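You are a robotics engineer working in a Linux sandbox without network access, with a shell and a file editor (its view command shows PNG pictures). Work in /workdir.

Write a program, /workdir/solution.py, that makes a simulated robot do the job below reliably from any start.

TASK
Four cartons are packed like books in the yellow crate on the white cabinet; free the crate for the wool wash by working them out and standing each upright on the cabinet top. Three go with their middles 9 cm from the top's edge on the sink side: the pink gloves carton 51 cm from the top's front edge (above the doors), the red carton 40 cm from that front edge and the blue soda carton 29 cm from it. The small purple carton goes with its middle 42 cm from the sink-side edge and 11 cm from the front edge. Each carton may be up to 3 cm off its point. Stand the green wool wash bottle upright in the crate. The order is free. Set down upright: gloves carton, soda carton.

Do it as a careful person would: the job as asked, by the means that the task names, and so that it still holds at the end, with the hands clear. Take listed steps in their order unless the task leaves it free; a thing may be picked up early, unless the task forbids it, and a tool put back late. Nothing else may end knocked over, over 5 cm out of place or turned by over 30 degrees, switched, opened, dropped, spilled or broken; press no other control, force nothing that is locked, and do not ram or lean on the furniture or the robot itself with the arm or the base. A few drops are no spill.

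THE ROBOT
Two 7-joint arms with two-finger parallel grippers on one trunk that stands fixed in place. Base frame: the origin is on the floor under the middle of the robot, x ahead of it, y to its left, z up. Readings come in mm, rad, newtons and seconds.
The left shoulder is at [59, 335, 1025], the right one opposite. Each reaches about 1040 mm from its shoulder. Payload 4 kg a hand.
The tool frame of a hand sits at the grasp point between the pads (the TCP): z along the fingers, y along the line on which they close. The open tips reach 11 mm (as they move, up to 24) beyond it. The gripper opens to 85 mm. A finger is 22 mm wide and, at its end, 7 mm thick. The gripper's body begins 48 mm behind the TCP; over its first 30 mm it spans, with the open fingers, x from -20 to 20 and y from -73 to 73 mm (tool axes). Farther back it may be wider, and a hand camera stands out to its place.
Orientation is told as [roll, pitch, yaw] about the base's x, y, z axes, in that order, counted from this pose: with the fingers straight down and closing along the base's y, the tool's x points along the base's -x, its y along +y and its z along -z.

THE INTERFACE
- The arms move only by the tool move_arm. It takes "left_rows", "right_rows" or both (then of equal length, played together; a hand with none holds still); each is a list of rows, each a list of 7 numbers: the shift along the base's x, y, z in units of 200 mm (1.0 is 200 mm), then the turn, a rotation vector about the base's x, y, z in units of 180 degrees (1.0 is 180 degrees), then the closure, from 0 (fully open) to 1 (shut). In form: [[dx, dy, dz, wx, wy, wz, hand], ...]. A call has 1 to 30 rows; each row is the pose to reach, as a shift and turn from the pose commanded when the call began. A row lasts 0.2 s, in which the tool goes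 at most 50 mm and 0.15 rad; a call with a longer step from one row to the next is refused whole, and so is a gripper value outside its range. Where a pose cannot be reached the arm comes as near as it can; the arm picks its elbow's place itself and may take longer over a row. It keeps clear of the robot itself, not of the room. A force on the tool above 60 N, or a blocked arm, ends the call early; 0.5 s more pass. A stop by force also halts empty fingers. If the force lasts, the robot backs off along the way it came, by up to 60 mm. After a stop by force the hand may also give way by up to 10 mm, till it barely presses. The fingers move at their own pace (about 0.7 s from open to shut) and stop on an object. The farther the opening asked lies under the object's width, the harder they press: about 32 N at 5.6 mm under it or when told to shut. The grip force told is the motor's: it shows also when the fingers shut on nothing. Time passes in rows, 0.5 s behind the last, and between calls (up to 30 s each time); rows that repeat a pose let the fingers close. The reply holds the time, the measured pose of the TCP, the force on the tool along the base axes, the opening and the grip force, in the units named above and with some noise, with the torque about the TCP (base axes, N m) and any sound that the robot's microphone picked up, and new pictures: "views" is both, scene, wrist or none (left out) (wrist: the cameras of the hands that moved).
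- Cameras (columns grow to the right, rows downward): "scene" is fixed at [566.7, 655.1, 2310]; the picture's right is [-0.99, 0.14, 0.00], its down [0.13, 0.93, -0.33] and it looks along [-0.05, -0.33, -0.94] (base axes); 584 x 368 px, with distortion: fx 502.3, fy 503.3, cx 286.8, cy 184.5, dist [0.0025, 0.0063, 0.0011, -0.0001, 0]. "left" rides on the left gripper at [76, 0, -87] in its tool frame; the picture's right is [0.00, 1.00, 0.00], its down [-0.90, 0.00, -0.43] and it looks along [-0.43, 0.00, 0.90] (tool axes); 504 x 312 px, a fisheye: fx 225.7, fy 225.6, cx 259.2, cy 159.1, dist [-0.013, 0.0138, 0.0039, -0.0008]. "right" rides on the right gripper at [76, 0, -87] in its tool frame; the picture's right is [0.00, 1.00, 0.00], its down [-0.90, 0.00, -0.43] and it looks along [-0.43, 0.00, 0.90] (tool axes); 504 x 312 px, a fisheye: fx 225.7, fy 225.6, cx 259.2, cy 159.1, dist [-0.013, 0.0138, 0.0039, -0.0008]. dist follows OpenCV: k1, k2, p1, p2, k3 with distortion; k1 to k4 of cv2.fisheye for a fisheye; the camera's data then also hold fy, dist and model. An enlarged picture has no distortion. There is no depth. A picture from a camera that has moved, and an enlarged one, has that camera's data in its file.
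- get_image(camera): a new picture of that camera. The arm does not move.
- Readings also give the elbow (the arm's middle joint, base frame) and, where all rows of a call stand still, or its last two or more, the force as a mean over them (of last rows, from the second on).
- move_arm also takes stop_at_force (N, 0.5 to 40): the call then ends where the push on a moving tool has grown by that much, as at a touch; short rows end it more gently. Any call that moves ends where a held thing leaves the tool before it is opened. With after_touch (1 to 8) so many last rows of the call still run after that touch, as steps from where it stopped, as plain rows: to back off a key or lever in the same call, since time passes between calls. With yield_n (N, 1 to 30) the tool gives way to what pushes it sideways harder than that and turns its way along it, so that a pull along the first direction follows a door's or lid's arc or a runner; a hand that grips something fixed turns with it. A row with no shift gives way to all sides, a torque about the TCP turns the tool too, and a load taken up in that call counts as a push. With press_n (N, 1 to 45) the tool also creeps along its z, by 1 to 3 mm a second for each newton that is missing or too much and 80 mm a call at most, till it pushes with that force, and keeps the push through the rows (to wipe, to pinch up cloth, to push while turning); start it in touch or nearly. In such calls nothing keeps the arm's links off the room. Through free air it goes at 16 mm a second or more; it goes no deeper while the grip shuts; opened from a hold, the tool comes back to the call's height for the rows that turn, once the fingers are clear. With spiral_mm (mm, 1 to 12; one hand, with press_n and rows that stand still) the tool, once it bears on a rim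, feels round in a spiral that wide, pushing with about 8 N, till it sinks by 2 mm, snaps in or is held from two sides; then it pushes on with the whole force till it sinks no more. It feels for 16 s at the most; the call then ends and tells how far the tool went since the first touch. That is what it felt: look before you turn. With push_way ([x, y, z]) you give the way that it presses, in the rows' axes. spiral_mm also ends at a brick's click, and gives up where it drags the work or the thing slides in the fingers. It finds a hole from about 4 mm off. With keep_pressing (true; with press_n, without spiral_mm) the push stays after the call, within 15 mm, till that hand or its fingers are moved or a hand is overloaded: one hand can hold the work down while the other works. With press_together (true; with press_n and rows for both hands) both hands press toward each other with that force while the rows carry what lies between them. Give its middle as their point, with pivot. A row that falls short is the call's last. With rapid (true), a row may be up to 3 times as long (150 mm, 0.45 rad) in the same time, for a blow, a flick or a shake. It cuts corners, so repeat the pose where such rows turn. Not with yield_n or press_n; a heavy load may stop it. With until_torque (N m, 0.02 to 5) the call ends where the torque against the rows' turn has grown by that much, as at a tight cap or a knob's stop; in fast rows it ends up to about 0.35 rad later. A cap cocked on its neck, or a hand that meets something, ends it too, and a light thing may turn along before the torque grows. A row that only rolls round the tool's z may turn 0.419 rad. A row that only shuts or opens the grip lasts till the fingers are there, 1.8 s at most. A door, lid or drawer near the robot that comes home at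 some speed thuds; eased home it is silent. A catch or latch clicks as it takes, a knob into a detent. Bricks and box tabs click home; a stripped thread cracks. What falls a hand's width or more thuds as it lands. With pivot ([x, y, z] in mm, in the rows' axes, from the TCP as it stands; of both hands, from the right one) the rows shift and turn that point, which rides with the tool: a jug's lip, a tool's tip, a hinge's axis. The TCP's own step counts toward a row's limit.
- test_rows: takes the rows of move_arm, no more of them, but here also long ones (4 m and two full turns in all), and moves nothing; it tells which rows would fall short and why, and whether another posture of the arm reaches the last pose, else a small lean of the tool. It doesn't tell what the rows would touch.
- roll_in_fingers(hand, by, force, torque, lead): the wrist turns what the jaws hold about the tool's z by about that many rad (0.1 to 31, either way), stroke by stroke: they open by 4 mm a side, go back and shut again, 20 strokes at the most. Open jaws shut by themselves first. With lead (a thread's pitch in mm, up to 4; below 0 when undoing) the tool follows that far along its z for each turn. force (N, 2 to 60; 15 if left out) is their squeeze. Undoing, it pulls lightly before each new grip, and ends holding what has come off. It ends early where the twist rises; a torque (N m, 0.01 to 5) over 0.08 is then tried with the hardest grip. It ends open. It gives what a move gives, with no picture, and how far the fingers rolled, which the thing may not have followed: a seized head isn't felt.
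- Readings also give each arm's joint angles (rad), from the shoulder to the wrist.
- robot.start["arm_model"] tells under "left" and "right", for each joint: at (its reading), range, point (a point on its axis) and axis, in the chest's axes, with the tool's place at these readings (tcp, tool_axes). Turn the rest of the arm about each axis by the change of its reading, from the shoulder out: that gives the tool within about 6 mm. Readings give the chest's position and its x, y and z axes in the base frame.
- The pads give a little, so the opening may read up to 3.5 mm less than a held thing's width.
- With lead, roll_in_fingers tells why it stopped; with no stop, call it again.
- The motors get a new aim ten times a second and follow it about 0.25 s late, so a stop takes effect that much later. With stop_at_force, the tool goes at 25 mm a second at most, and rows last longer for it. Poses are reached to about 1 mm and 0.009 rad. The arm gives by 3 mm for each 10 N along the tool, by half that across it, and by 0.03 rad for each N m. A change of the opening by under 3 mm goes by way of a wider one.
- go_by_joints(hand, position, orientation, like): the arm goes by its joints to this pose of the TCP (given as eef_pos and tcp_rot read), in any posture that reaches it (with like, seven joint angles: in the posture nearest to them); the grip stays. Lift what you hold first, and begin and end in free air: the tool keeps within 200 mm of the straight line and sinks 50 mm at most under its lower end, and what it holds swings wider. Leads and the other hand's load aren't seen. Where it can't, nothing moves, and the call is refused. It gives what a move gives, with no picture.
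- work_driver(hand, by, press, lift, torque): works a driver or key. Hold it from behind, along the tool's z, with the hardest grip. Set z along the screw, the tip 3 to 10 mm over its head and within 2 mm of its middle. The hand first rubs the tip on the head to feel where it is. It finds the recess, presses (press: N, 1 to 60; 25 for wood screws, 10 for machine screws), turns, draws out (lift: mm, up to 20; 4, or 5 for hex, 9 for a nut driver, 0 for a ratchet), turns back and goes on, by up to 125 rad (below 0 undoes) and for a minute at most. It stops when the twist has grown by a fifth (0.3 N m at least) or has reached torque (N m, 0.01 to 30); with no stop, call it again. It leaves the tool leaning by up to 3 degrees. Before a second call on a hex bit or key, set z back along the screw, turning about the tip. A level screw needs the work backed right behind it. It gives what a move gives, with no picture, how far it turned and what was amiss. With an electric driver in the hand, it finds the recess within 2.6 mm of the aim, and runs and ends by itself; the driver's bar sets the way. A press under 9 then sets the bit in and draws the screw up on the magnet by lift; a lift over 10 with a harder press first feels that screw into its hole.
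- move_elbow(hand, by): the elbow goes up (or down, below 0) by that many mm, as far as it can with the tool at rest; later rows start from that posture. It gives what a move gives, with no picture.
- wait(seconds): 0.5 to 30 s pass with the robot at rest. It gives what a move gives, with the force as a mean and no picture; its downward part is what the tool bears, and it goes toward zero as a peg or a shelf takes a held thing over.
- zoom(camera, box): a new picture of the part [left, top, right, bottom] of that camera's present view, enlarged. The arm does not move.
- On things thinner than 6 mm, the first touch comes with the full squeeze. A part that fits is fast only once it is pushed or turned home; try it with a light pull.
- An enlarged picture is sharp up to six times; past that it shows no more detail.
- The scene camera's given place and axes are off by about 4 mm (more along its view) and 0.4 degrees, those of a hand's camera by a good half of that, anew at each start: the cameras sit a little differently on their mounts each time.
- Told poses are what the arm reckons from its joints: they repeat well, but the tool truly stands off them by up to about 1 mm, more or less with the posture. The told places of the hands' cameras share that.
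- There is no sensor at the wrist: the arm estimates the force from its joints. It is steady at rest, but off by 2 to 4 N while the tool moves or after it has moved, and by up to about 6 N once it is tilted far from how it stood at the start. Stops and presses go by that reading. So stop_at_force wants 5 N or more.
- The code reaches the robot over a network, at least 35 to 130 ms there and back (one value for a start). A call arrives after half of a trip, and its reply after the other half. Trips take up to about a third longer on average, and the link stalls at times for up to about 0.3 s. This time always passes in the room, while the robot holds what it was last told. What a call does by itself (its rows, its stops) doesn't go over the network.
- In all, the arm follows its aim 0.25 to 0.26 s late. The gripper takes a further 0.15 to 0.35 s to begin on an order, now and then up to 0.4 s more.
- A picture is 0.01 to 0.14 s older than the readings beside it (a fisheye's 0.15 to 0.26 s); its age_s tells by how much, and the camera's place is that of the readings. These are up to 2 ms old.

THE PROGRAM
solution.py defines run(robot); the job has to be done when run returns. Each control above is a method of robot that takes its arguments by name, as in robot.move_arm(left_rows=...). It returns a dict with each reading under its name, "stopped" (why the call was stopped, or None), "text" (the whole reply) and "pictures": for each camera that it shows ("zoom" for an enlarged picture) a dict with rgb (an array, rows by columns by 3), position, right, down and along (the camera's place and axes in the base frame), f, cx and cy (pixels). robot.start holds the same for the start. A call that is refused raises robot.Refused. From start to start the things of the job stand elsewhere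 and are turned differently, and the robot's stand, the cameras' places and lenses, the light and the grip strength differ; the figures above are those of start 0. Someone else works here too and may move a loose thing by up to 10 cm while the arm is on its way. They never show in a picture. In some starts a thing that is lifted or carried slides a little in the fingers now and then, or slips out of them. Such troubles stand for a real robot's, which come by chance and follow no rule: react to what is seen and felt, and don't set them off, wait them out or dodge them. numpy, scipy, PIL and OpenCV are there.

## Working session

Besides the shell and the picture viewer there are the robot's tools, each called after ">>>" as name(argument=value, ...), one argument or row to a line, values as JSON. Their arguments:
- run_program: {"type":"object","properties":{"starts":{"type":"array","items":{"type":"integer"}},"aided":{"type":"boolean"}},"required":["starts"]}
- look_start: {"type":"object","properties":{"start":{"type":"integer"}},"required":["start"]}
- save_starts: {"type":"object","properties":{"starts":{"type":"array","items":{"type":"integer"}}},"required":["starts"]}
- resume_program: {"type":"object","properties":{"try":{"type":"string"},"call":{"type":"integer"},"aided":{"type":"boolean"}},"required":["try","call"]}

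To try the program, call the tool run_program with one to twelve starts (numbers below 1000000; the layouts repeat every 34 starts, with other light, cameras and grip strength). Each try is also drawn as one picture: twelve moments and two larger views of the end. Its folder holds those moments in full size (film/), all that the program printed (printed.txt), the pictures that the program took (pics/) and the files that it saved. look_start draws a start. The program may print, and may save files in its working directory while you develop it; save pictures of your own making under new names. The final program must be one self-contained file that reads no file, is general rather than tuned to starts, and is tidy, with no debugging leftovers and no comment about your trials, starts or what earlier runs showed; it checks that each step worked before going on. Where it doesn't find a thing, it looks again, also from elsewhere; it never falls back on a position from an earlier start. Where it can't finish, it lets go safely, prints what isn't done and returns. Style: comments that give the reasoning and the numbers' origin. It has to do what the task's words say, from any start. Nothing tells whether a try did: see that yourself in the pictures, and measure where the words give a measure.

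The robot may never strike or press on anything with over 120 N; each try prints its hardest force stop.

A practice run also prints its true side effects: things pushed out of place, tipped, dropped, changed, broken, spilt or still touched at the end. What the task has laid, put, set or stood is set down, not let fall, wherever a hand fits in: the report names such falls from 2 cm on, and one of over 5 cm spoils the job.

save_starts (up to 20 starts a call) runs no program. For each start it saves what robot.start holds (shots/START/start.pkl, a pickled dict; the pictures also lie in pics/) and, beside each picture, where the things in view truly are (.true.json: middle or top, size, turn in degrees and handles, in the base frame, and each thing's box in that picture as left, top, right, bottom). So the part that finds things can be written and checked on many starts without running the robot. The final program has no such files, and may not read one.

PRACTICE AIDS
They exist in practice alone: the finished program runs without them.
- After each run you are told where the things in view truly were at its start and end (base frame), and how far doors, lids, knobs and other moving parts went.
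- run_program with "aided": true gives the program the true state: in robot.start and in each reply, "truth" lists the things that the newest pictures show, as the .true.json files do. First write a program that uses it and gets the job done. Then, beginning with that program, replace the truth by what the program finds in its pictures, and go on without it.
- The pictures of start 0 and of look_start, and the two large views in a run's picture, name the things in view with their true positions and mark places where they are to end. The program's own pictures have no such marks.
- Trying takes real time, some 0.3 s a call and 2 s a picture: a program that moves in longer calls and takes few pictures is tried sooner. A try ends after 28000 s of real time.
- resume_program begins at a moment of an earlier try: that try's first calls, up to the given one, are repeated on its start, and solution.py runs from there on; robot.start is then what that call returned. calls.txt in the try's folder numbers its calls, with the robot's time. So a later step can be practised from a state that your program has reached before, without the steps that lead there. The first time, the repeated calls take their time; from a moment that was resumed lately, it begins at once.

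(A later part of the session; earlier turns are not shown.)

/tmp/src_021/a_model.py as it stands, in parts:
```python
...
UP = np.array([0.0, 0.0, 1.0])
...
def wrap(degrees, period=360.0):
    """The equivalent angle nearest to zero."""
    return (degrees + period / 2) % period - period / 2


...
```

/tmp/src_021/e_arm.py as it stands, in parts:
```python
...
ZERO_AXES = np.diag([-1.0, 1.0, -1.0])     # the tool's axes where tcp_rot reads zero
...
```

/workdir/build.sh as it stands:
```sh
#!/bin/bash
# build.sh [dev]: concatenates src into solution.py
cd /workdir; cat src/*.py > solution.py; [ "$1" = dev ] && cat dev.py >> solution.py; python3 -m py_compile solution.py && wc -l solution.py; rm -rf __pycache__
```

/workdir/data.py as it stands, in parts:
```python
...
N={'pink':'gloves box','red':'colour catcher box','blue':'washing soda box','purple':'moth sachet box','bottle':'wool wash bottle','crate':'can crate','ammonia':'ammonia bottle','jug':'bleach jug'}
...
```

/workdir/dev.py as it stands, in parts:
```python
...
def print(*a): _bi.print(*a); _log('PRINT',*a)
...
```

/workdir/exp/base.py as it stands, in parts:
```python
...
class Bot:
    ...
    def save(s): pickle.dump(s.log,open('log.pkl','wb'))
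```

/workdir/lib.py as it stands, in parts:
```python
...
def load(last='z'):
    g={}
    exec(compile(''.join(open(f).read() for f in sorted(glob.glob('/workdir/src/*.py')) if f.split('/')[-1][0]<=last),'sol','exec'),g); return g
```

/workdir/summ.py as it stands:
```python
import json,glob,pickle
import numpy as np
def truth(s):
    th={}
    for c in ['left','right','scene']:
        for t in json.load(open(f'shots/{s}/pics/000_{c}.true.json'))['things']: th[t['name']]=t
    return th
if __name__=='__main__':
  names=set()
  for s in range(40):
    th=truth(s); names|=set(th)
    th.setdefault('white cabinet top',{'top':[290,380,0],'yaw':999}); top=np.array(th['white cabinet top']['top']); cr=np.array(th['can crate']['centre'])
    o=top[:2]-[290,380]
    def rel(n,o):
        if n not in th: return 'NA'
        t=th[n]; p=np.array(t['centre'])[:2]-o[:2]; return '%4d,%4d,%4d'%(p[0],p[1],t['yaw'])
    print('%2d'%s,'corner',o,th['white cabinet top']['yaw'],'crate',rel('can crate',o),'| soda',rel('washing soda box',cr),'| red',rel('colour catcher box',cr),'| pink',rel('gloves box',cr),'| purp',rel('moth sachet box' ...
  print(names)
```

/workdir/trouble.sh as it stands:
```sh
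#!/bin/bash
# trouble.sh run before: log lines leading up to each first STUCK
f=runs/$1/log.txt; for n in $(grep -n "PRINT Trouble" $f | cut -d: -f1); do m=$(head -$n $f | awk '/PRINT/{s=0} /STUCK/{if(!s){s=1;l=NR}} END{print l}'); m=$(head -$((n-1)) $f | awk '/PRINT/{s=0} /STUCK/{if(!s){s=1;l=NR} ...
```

View /workdir/runs/021_start241/film.png

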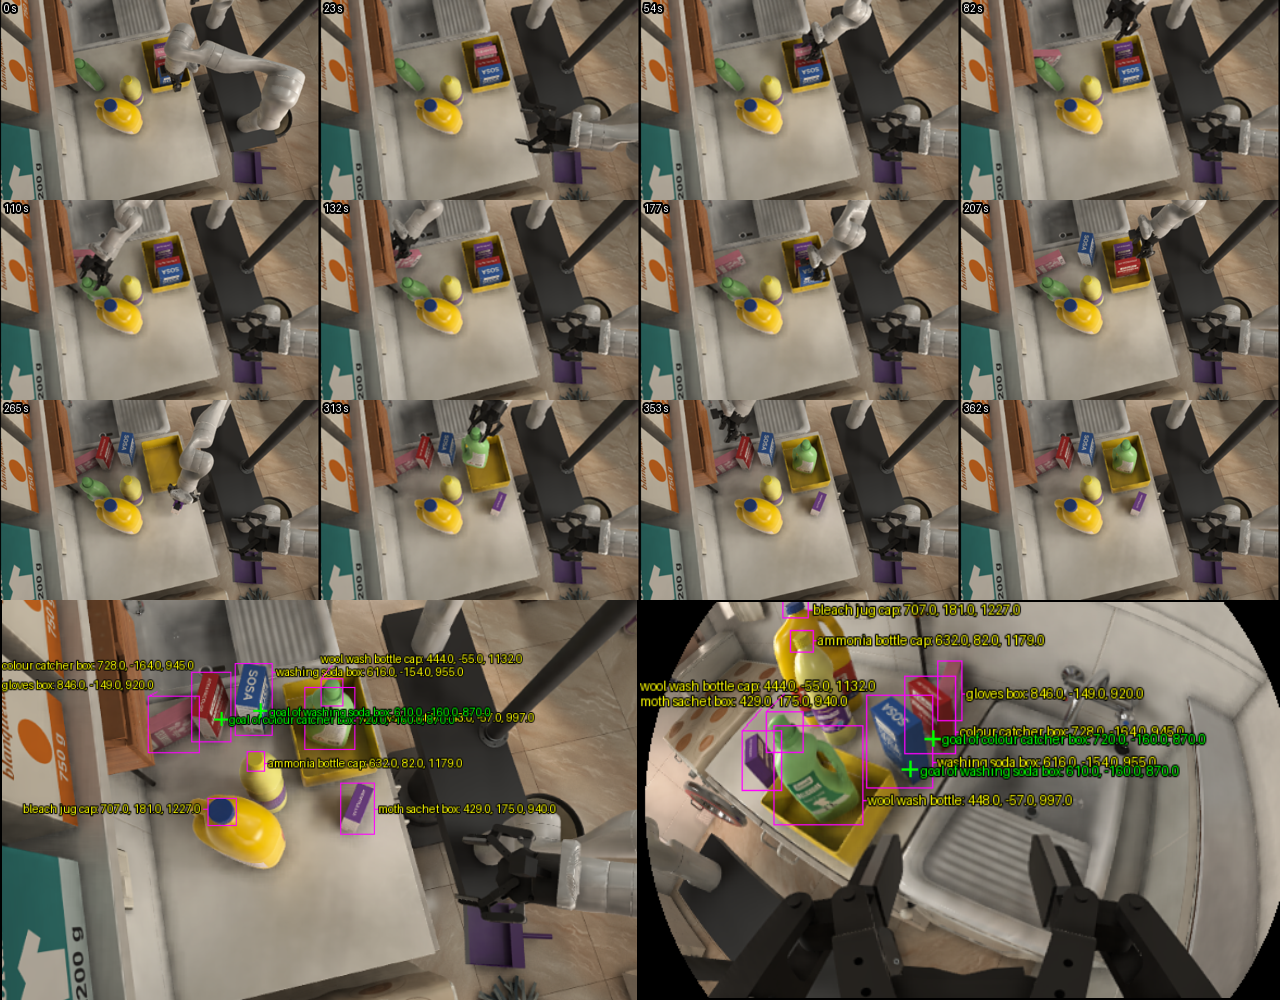

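View /workdir/runs/021_start251/film.png

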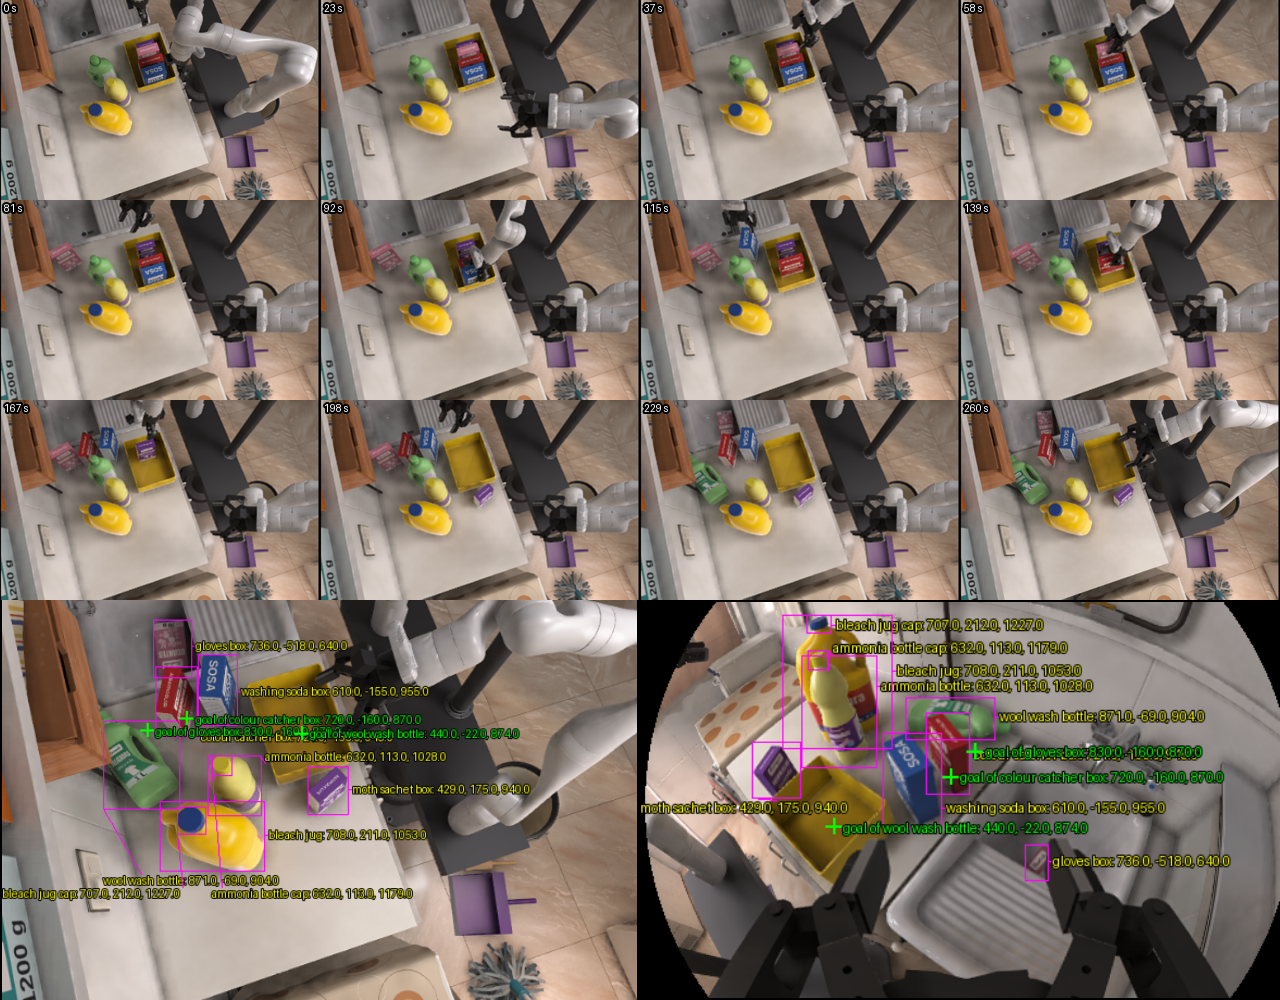

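```bash
cd /workdir; tail -32 runs/021_start251/calls.txt | tr '\n' ';'; ls runs/021_start251/pics | grep png | tail -24 | tr '\n' ' '
```

```text
128 205.7 s move_arm;129 205.9 s get_image;130 209.1 s move_arm;131 211.8 s move_arm;132 215.7 s move_arm;133 217.9 s move_arm;134 220.1 s move_arm;135 221.8 s move_arm;136 221.9 s get_image;137 223.6 s move_arm;138 223.6 s get_image;139 225.4 s move_arm;140 228.9 s go_by_joints;141 230.7 s go_by_joints;142 233.6 s go_by_joints;143 233.7 s get_image;144 233.8 s get_image;145 236.0 s go_by_joints;146 239.1 s go_by_joints;147 239.1 s get_image;148 239.2 s get_image;149 239.4 s get_image;150 242.7 s go_by_joints;151 246.8 s go_by_joints;152 246.8 s get_image;153 246.9 s get_image;154 247.0 s get_image;155 254.1 s go_by_joints;156 259.7 s go_by_joints;157 259.8 s get_image;158 259.9 s get_image;159 260.0 s get_image;129_right.png 132_right.png 134_right.png 135_left.png 136_scene.png 141_right.png 143_right.png 149_right.png 150_left.png 151_scene.png 153_right.png 161_right.png 163_right.png 169_left.png 170_right.png 173_left.png 174_right.png 175_scene.png 178_left.png 179_right.png 180_scene.png 183_left.png 184_right.png 185_scene.png 
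```

```bash
cd /workdir && python3 - <<'E'
from PIL import Image, ImageDraw
def mont(d,names,out,cols=3):
    ims=[Image.open(f'{d}/pics/{n}.png').convert('RGB').resize((504,312)) for n in names]
    W=Image.new('RGB',(504*cols,312*((len(ims)+cols-1)//cols)))
    for i,im in enumerate(ims): ImageDraw.Draw(im).text((3,3),names[i],fill='yellow'); W.paste(im,(504*(i%cols),312*(i//cols)))
    W.save(out)
mont('runs/021_start251',['141_right','143_right','149_right','151_scene','153_right','161_right','163_right'],'/tmp/m.png',4)
E
sed -n 112,130p runs/021_start251/calls.txt | tr '\n' ';'; ls runs/021_start251/film
```

```text
112 184.7 s get_image;113 184.8 s get_image;114 186.4 s move_arm;115 189.0 s move_arm;116 190.2 s move_arm;117 191.9 s move_arm;118 192.0 s get_image;119 193.8 s move_arm;120 193.9 s get_image;121 197.8 s move_arm;122 199.1 s go_by_joints;123 200.9 s test_rows;124 202.5 s move_arm;125 202.6 s get_image;126 202.7 s get_image;127 202.8 s get_image;128 205.7 s move_arm;129 205.9 s get_image;130 209.1 s move_arm;00_0s.png
01_23s.png
02_37s.png
03_58s.png
04_81s.png
05_92s.png
06_115s.png
07_139s.png
08_167s.png
09_198s.png
10_229s.png
11_260s.png
```

View /tmp/m.png

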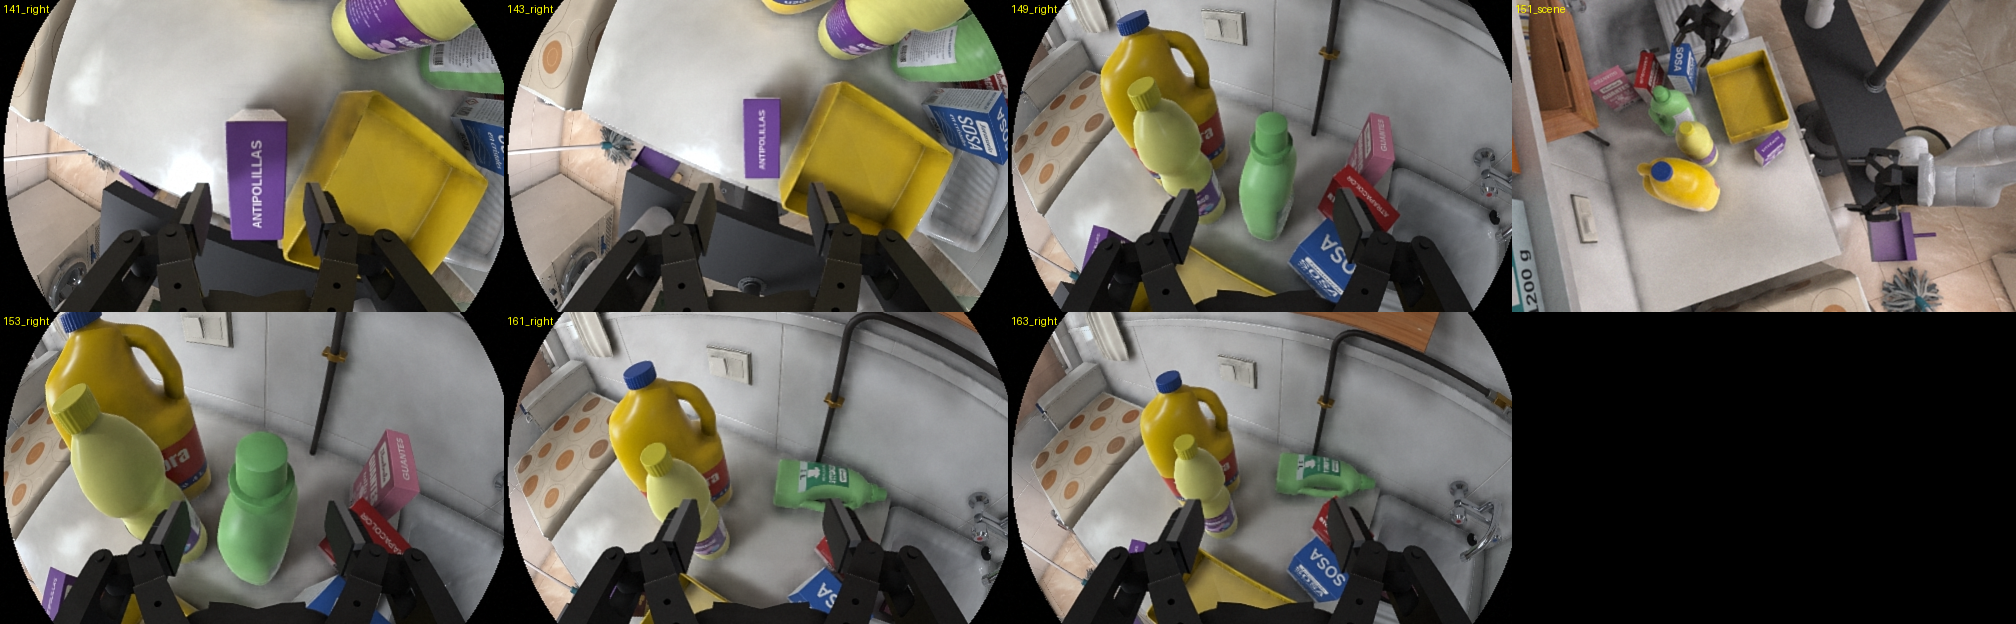

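```bash
cd /workdir && ./build.sh dev
```

```text
1693 solution.py
```

>>> run_program(
  starts=[241,251],
  aided=true,
)

```text
start 241: the program ran to its end; ended at 316 s after 194 calls; force stops 0; side effects: none; picture: runs/022_start241/film.png
truly, at the start (base frame, mm): gloves box middle [440.0, -64.0, 964.0], turned 0.0 degrees; white cabinet top top [620.0, 150.0, 870.0], turned -90.0 degrees; colour catcher box middle [440.0, -20.0, 949.0], turned 0.0 degrees; washing soda box middle [440.0, 32.0, 959.0], turned 0.0 degrees; moth sachet box middle [440.0, -108.0, 944.0], turned 0.0 degrees; wool wash bottle middle [823.0, -58.0, 993.0], turned 123.0 degrees; ammonia bottle cap middle [632.0, 82.0, 1179.0], turned -49.0 degrees; ammonia bottle middle [632.0, 82.0, 1028.0], turned -49.0 degrees; can crate middle [440.0, -53.0, 915.0], turned -90.0 degrees; bleach jug cap middle [707.0, 181.0, 1227.0], turned -35.0 degrees; bleach jug middle [708.0, 180.0, 1053.0], turned -35.0 degrees; wool wash bottle cap middle [821.0, -54.0, 1128.0], turned 123.0 degrees
truly, at the end (base frame, mm): gloves box middle [827.0, -162.0, 960.0], turned 23.0 degrees; white cabinet top top [620.0, 150.0, 870.0], turned -90.0 degrees; colour catcher box middle [726.0, -156.0, 945.0], turned 65.0 degrees; washing soda box middle [616.0, -155.0, 955.0], turned 68.0 degrees; moth sachet box middle [429.0, 174.0, 940.0], turned 55.0 degrees; wool wash bottle middle [441.0, -58.0, 997.0], turned 92.0 degrees; bleach jug cap middle [707.0, 181.0, 1227.0], turned -35.0 degrees; ammonia bottle cap middle [632.0, 82.0, 1179.0], turned -49.0 degrees; wool wash bottle cap middle [441.0, -53.0, 1132.0], turned 92.0 degrees
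truly, parts that move: hot tap turns from 0 (shut) to 120 (open) degrees: 0 at the start, 0 to 0 on the way, 0 at the end; gas cock turns from 90 (shut) to 0 (open) degrees: -0 at the start, -0 to -0 on the way, -0 at the end; washer wall switch turns from -7 (shut) to 7 (open) degrees: 7 at the start, 7 to 7 on the way, 7 at the end; cold tap turns from 0 (shut) to 120 (open) degrees: 0 at the start, 0 to 0 on the way, 0 at the end
Trouble: the purple carton slipped out of the fingers.
Trouble: the wool wash bottle slipped out of the fingers.
Done: the cartons stand at their points and the wool wash in the crate.

start 251: the program ran to its end; ended at 484 s after 330 calls; force stops 0; side effects: gloves box tipped; picture: runs/022_start251/film.png
truly, at the start (base frame, mm): gloves box middle [440.0, -33.0, 964.0], turned 0.0 degrees; white cabinet top top [620.0, 150.0, 870.0], turned -90.0 degrees; colour catcher box middle [440.0, 11.0, 949.0], turned 0.0 degrees; washing soda box middle [445.0, 71.0, 959.0], turned 0.0 degrees; moth sachet box middle [440.0, -77.0, 944.0], turned 0.0 degrees; wool wash bottle middle [681.0, -19.0, 993.0], turned -175.0 degrees; can crate middle [440.0, -22.0, 915.0], turned -90.0 degrees; ammonia bottle cap middle [632.0, 113.0, 1179.0], turned -49.0 degrees; wool wash bottle cap middle [676.0, -19.0, 1128.0], turned -175.0 degrees; ammonia bottle middle [632.0, 113.0, 1028.0], turned -49.0 degrees; bleach jug cap middle [707.0, 212.0, 1227.0], turned -35.0 degrees; bleach jug middle [708.0, 211.0, 1053.0], turned -35.0 degrees
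truly, at the end (base frame, mm): gloves box middle [835.0, -106.0, 920.0], turned -168.0 degrees; white cabinet top top [620.0, 150.0, 870.0], turned -90.0 degrees; colour catcher box middle [716.0, -168.0, 945.0], turned -15.0 degrees; washing soda box middle [610.0, -156.0, 955.0], turned 68.0 degrees; moth sachet box middle [428.0, 175.0, 940.0], turned 34.0 degrees; wool wash bottle middle [447.0, -25.0, 997.0], turned -166.0 degrees; can crate top [440.0, -22.0, 874.0], turned -90.0 degrees; bleach jug cap middle [707.0, 212.0, 1227.0], turned -35.0 degrees; ammonia bottle cap middle [632.0, 113.0, 1179.0], turned -49.0 degrees
truly, parts that move: gas cock turns from 90 (shut) to 0 (open) degrees: -0 at the start, -0 to -0 on the way, -0 at the end; hot tap turns from 0 (shut) to 120 (open) degrees: 0 at the start, 0 to 0 on the way, 0 at the end; washer wall switch turns from -7 (shut) to 7 (open) degrees: 7 at the start, 7 to 7 on the way, 7 at the end
Trouble: the pink gloves carton slipped out of the fingers.
Trouble: the fingers did not close on the pink gloves carton as expected.
Trouble: the fingers did not close on the pink gloves carton as expected.
Trouble: the fingers did not close on the pink gloves carton as expected.
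Trouble: the fingers did not close on the pink gloves carton as expected.
Trouble: the pink gloves carton does not stay put.
Not done: pink gloves carton.
```

```bash
cd /workdir && cat > t_land.py <<'E'
import pickle,glob,sys,lib,numpy as np; globals().update(lib.load('e'))
from data import *
np.set_printoptions(precision=0,suppress=True,linewidth=200)
for d in sorted(sum((glob.glob('runs/'+p) for p in sys.argv[1:]),[])):
    try: L=pickle.load(open(d+'/log.pkl','rb'))
    except Exception: continue
    last={}; prev={}
    for i,(tag,r) in enumerate(L):
        if 'clock' in r and 'left_eef_pos' in r and ('stopped' in r) and not r.get('pictures'): prev=dict(last)
        last.update(r)
        if r.get('stopped') and 'left the tool' in r['stopped']:
            h='left' if '(left' in r['stopped'] else 'right'; k=tag.split('/')[0]
            if k not in N: continue
            p=np.array(r[h+'_eef_pos']); A=Rotation.from_euler('xyz',r[h+'_tcp_rot']).as_matrix()@ZERO_AXES; y=A[:,1]; F=np.array([np.cross(UP,y),y,UP])
            t=next((t for tg,rr in L[i+1:] for t in rr.get('truth') or [] if t['name']==N[k] and rr.get('pictures')),None)
            hd=np.degrees(np.arctan2(F[0,1],F[0,0])); z0=[np.array(rr[h+'_eef_pos'])[2] for tg,rr in L[:i] if tg==k+'/grasp' and h+'_eef_pos' in rr][-1]
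            print(d[5:],k,tag.split('/')[-1],r['stopped'][8:20],'tilt %d'%np.degrees(np.arctan2(A[2,0],-A[2,2])),'up %d'%(p[2]-z0),'moved',F@(p-prev[h+'_eef_pos']),'grip %.0f'%prev[h+'_gripper_force'],'| lands',(F@(t['centre']-p))[:2],'z',t['centre'][2],'tilt',round(t['tilt']),'yaw',round(wrap(t['yaw']-hd,180)))
E
python3 t_land.py '01[2568]*' '02[02]*'; ./trouble.sh 022_start251 4 3 | head -30
```

```text
012_start70 bottle bottle in row 12 (r tilt 61 up 87 moved [-125.   12.   58.] grip 36 | lands [ 11. -24.] z 993.0 tilt 0 yaw -24
012_start93 bottle lift in row 4 (ri tilt 59 up 29 moved [-0. -1. 30.] grip 30 | lands [14.  5.] z 993.0 tilt 0 yaw -56
012_start96 bottle bottle in row 8 (ri tilt 60 up 133 moved [-61. -57. 103.] grip 33 | lands [88. 22.] z 904.0 tilt 91 yaw -30
015_start142 blue blue in row 7 (ri tilt 20 up 154 moved [ -0.  -0. 116.] grip 30 | lands [-0.  4.] z 959.0 tilt 0 yaw -1
015_start148 pink pink in row 30 (r tilt 39 up 52 moved [333. 136.  12.] grip 9 | lands [-12. -10.] z 960.0 tilt 0 yaw 0
015_start159 bottle lift in row 10 (r tilt 60 up 40 moved [-34.   6.  40.] grip 18 | lands [14. -3.] z 993.0 tilt 0 yaw 58
016_start188 pink pink in row 2 (ri tilt 40 up 47 moved [26. 12. -3.] grip 16 | lands [ 1. -2.] z 960.0 tilt 0 yaw 0
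016_start188 bottle bottle in row 9 (ri tilt 60 up 85 moved [-53. -51.  46.] grip 33 | lands [53. 50.] z 993.0 tilt 0 yaw 3
016_start190 bottle lift in row 5 (ri tilt 59 up 39 moved [ 0. -1. 39.] grip 19 | lands [ 3. -2.] z 993.0 tilt 0 yaw -28
018_start204 pink pink in row 7 (ri tilt 44 up 44 moved [ 66.  36. -35.] grip 11 | lands [-31. -18.] z 960.0 tilt 0 yaw -1
018_start209 purple purple in row 26 (l tilt 19 up 69 moved [ -61. -235.   29.] grip 10 | lands [ -8. -92.] z 890.0 tilt 90 yaw 1
018_start225 pink pink in row 8 (ri tilt 39 up 53 moved [69. 28. -9.] grip 20 | lands [-44. -20.] z 960.0 tilt 0 yaw -4
018_start229 pink pink in row 30 (r tilt 35 up 63 moved [237. 166.  23.] grip 13 | lands [-8. -6.] z 960.0 tilt 0 yaw -1
020_start2 bottle lift in row 5 (ri tilt 59 up 40 moved [ 0. -1. 40.] grip 18 | lands [7. 0.] z 993.0 tilt 0 yaw 51
020_start9 pink pink in row 30 (r tilt 40 up 85 moved [277. 169.  45.] grip 15 | lands [-13.  -9.] z 960.0 tilt 0 yaw 0
022_start241 purple lift in row 5 (ri tilt 9 up 40 moved [-0. -0. 40.] grip 14 | lands [0. 0.] z 944.0 tilt 0 yaw 0
022_start241 bottle lift in row 5 (ri tilt 59 up 40 moved [ 1. -0. 40.] grip 27 | lands [10.  8.] z 993.0 tilt 0 yaw -74
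022_start251 pink pink in row 30 (r tilt 39 up 69 moved [310. 182.  28.] grip 17 | lands [ 65. -25.] z 920.0 tilt 90 yaw 0
 63.2 #32 pink r 30 [ 776 -145 1120] 12/40 F [1 0 0] g 35.6 0.1 0 (right hand): the held thing left the tool; the comm thud
 64.4 #33 pink/let_go r 1 [ 776 -145 1120] 12/40 F [1 0 0] g 54.8 0.0 
 66.2 #34 pink/let_go r 6 [ 777 -145 1175] 12/40 F [1 2 0] g 54.8 0.1 
 66.2 locate pink err [-12.1 -11. 40. ] y0 lean 0/90 sup 0.75 den 0.03 miss 36
 66.2 STUCK in move the pink gloves carton slipped out of the fingers
 66.2 PRINT Trouble: the pink gloves carton slipped out of the fingers.
 70.6 #37 pink/approach/choose/make_ready r 11 [ 499 -40 1300] 25/45 F [2 0 0] g 54.8 0.1 
 72.0 #38 pink/approach/choose/make_ready r 0 [ 500 -40 1300] 25/45 F [3 0 0] g 54.8 0.0 
--
 88.3 #53 pink/approach r 6 [ 840 -105 1098] 12/40 F [1 0 0] g 60.8 0.1 
 88.3 locate pink err [10.4 3.3 40. ] y-5 lean 0/90 sup 0.74 den 0.07 miss 53
 91.7 #55 pink/grasp r 13 [ 840 -103 1042] 7/40 F [0 0 0] g 60.8 0.1 
 93.0 #56 pink/grasp r 1 [ 840 -103 1042] 7/40 F [1 0 0] g 35.6 0.1 
 93.0 STUCK in grasp the fingers did not close on the pink gloves carton as expected
 94.4 #57 pink/let_go r 1 [ 840 -103 1043] 7/40 F [1 0 0] g 53.6 0.1 
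 96.2 #58 pink/let_go r 6 [ 840 -103 1098] 7/40 F [1 1 0] g 53.6 0.2 
 97.9 #60 pink/let_go r 5 [ 788 -109 1179] 7/40 F [1 0 0] g 53.6 0.1 
--
139.3 #89 pink/approach r 6 [ 839 -106 1096] 12/40 F [1 0 0] g 60.8 0.0 
139.3 locate pink err [ 8.9 2. 40. ] y-5 lean 0/90 sup 0.76 den 0.04 miss 51
142.4 #91 pink/grasp r 12 [ 839 -105 1043] 7/40 F [ 1 -1 1] g 60.8 0.0 
143.8 #92 pink/grasp r 1 [ 839 -105 1043] 7/40 F [ 1 -1 1] g 35.6 0.0 
143.8 STUCK in grasp the fingers did not close on the pink gloves carton as expected
145.0 #93 pink/let_go r 1 [ 839 -105 1043] 7/40 F [ 1 -2 1] g 54.8 0.0 
146.8 #94 pink/let_go r 6 [ 839 -105 1098] 7/40 F [ 0 0 -1] g 54.8 0.1 
148.7 #96 pink/let_go r 6 [ 787 -111 1180] 7/41 F [1 0 0] g 54.8 0.0 
--
191.2 #125 pink/approach r 5 [ 827 -105 1104] 12/50 F [ 1 0 -1] g 60.8 0.1 
191.2 locate pink err [-3.4 1.8 40. ] y-3 lean 0/90 sup 0.75 den 0.12 miss 48
194.6 #127 pink/grasp r 13 [ 825 -106 1047] 8/50 F [1 0 0] g 60.8 0.1 
```

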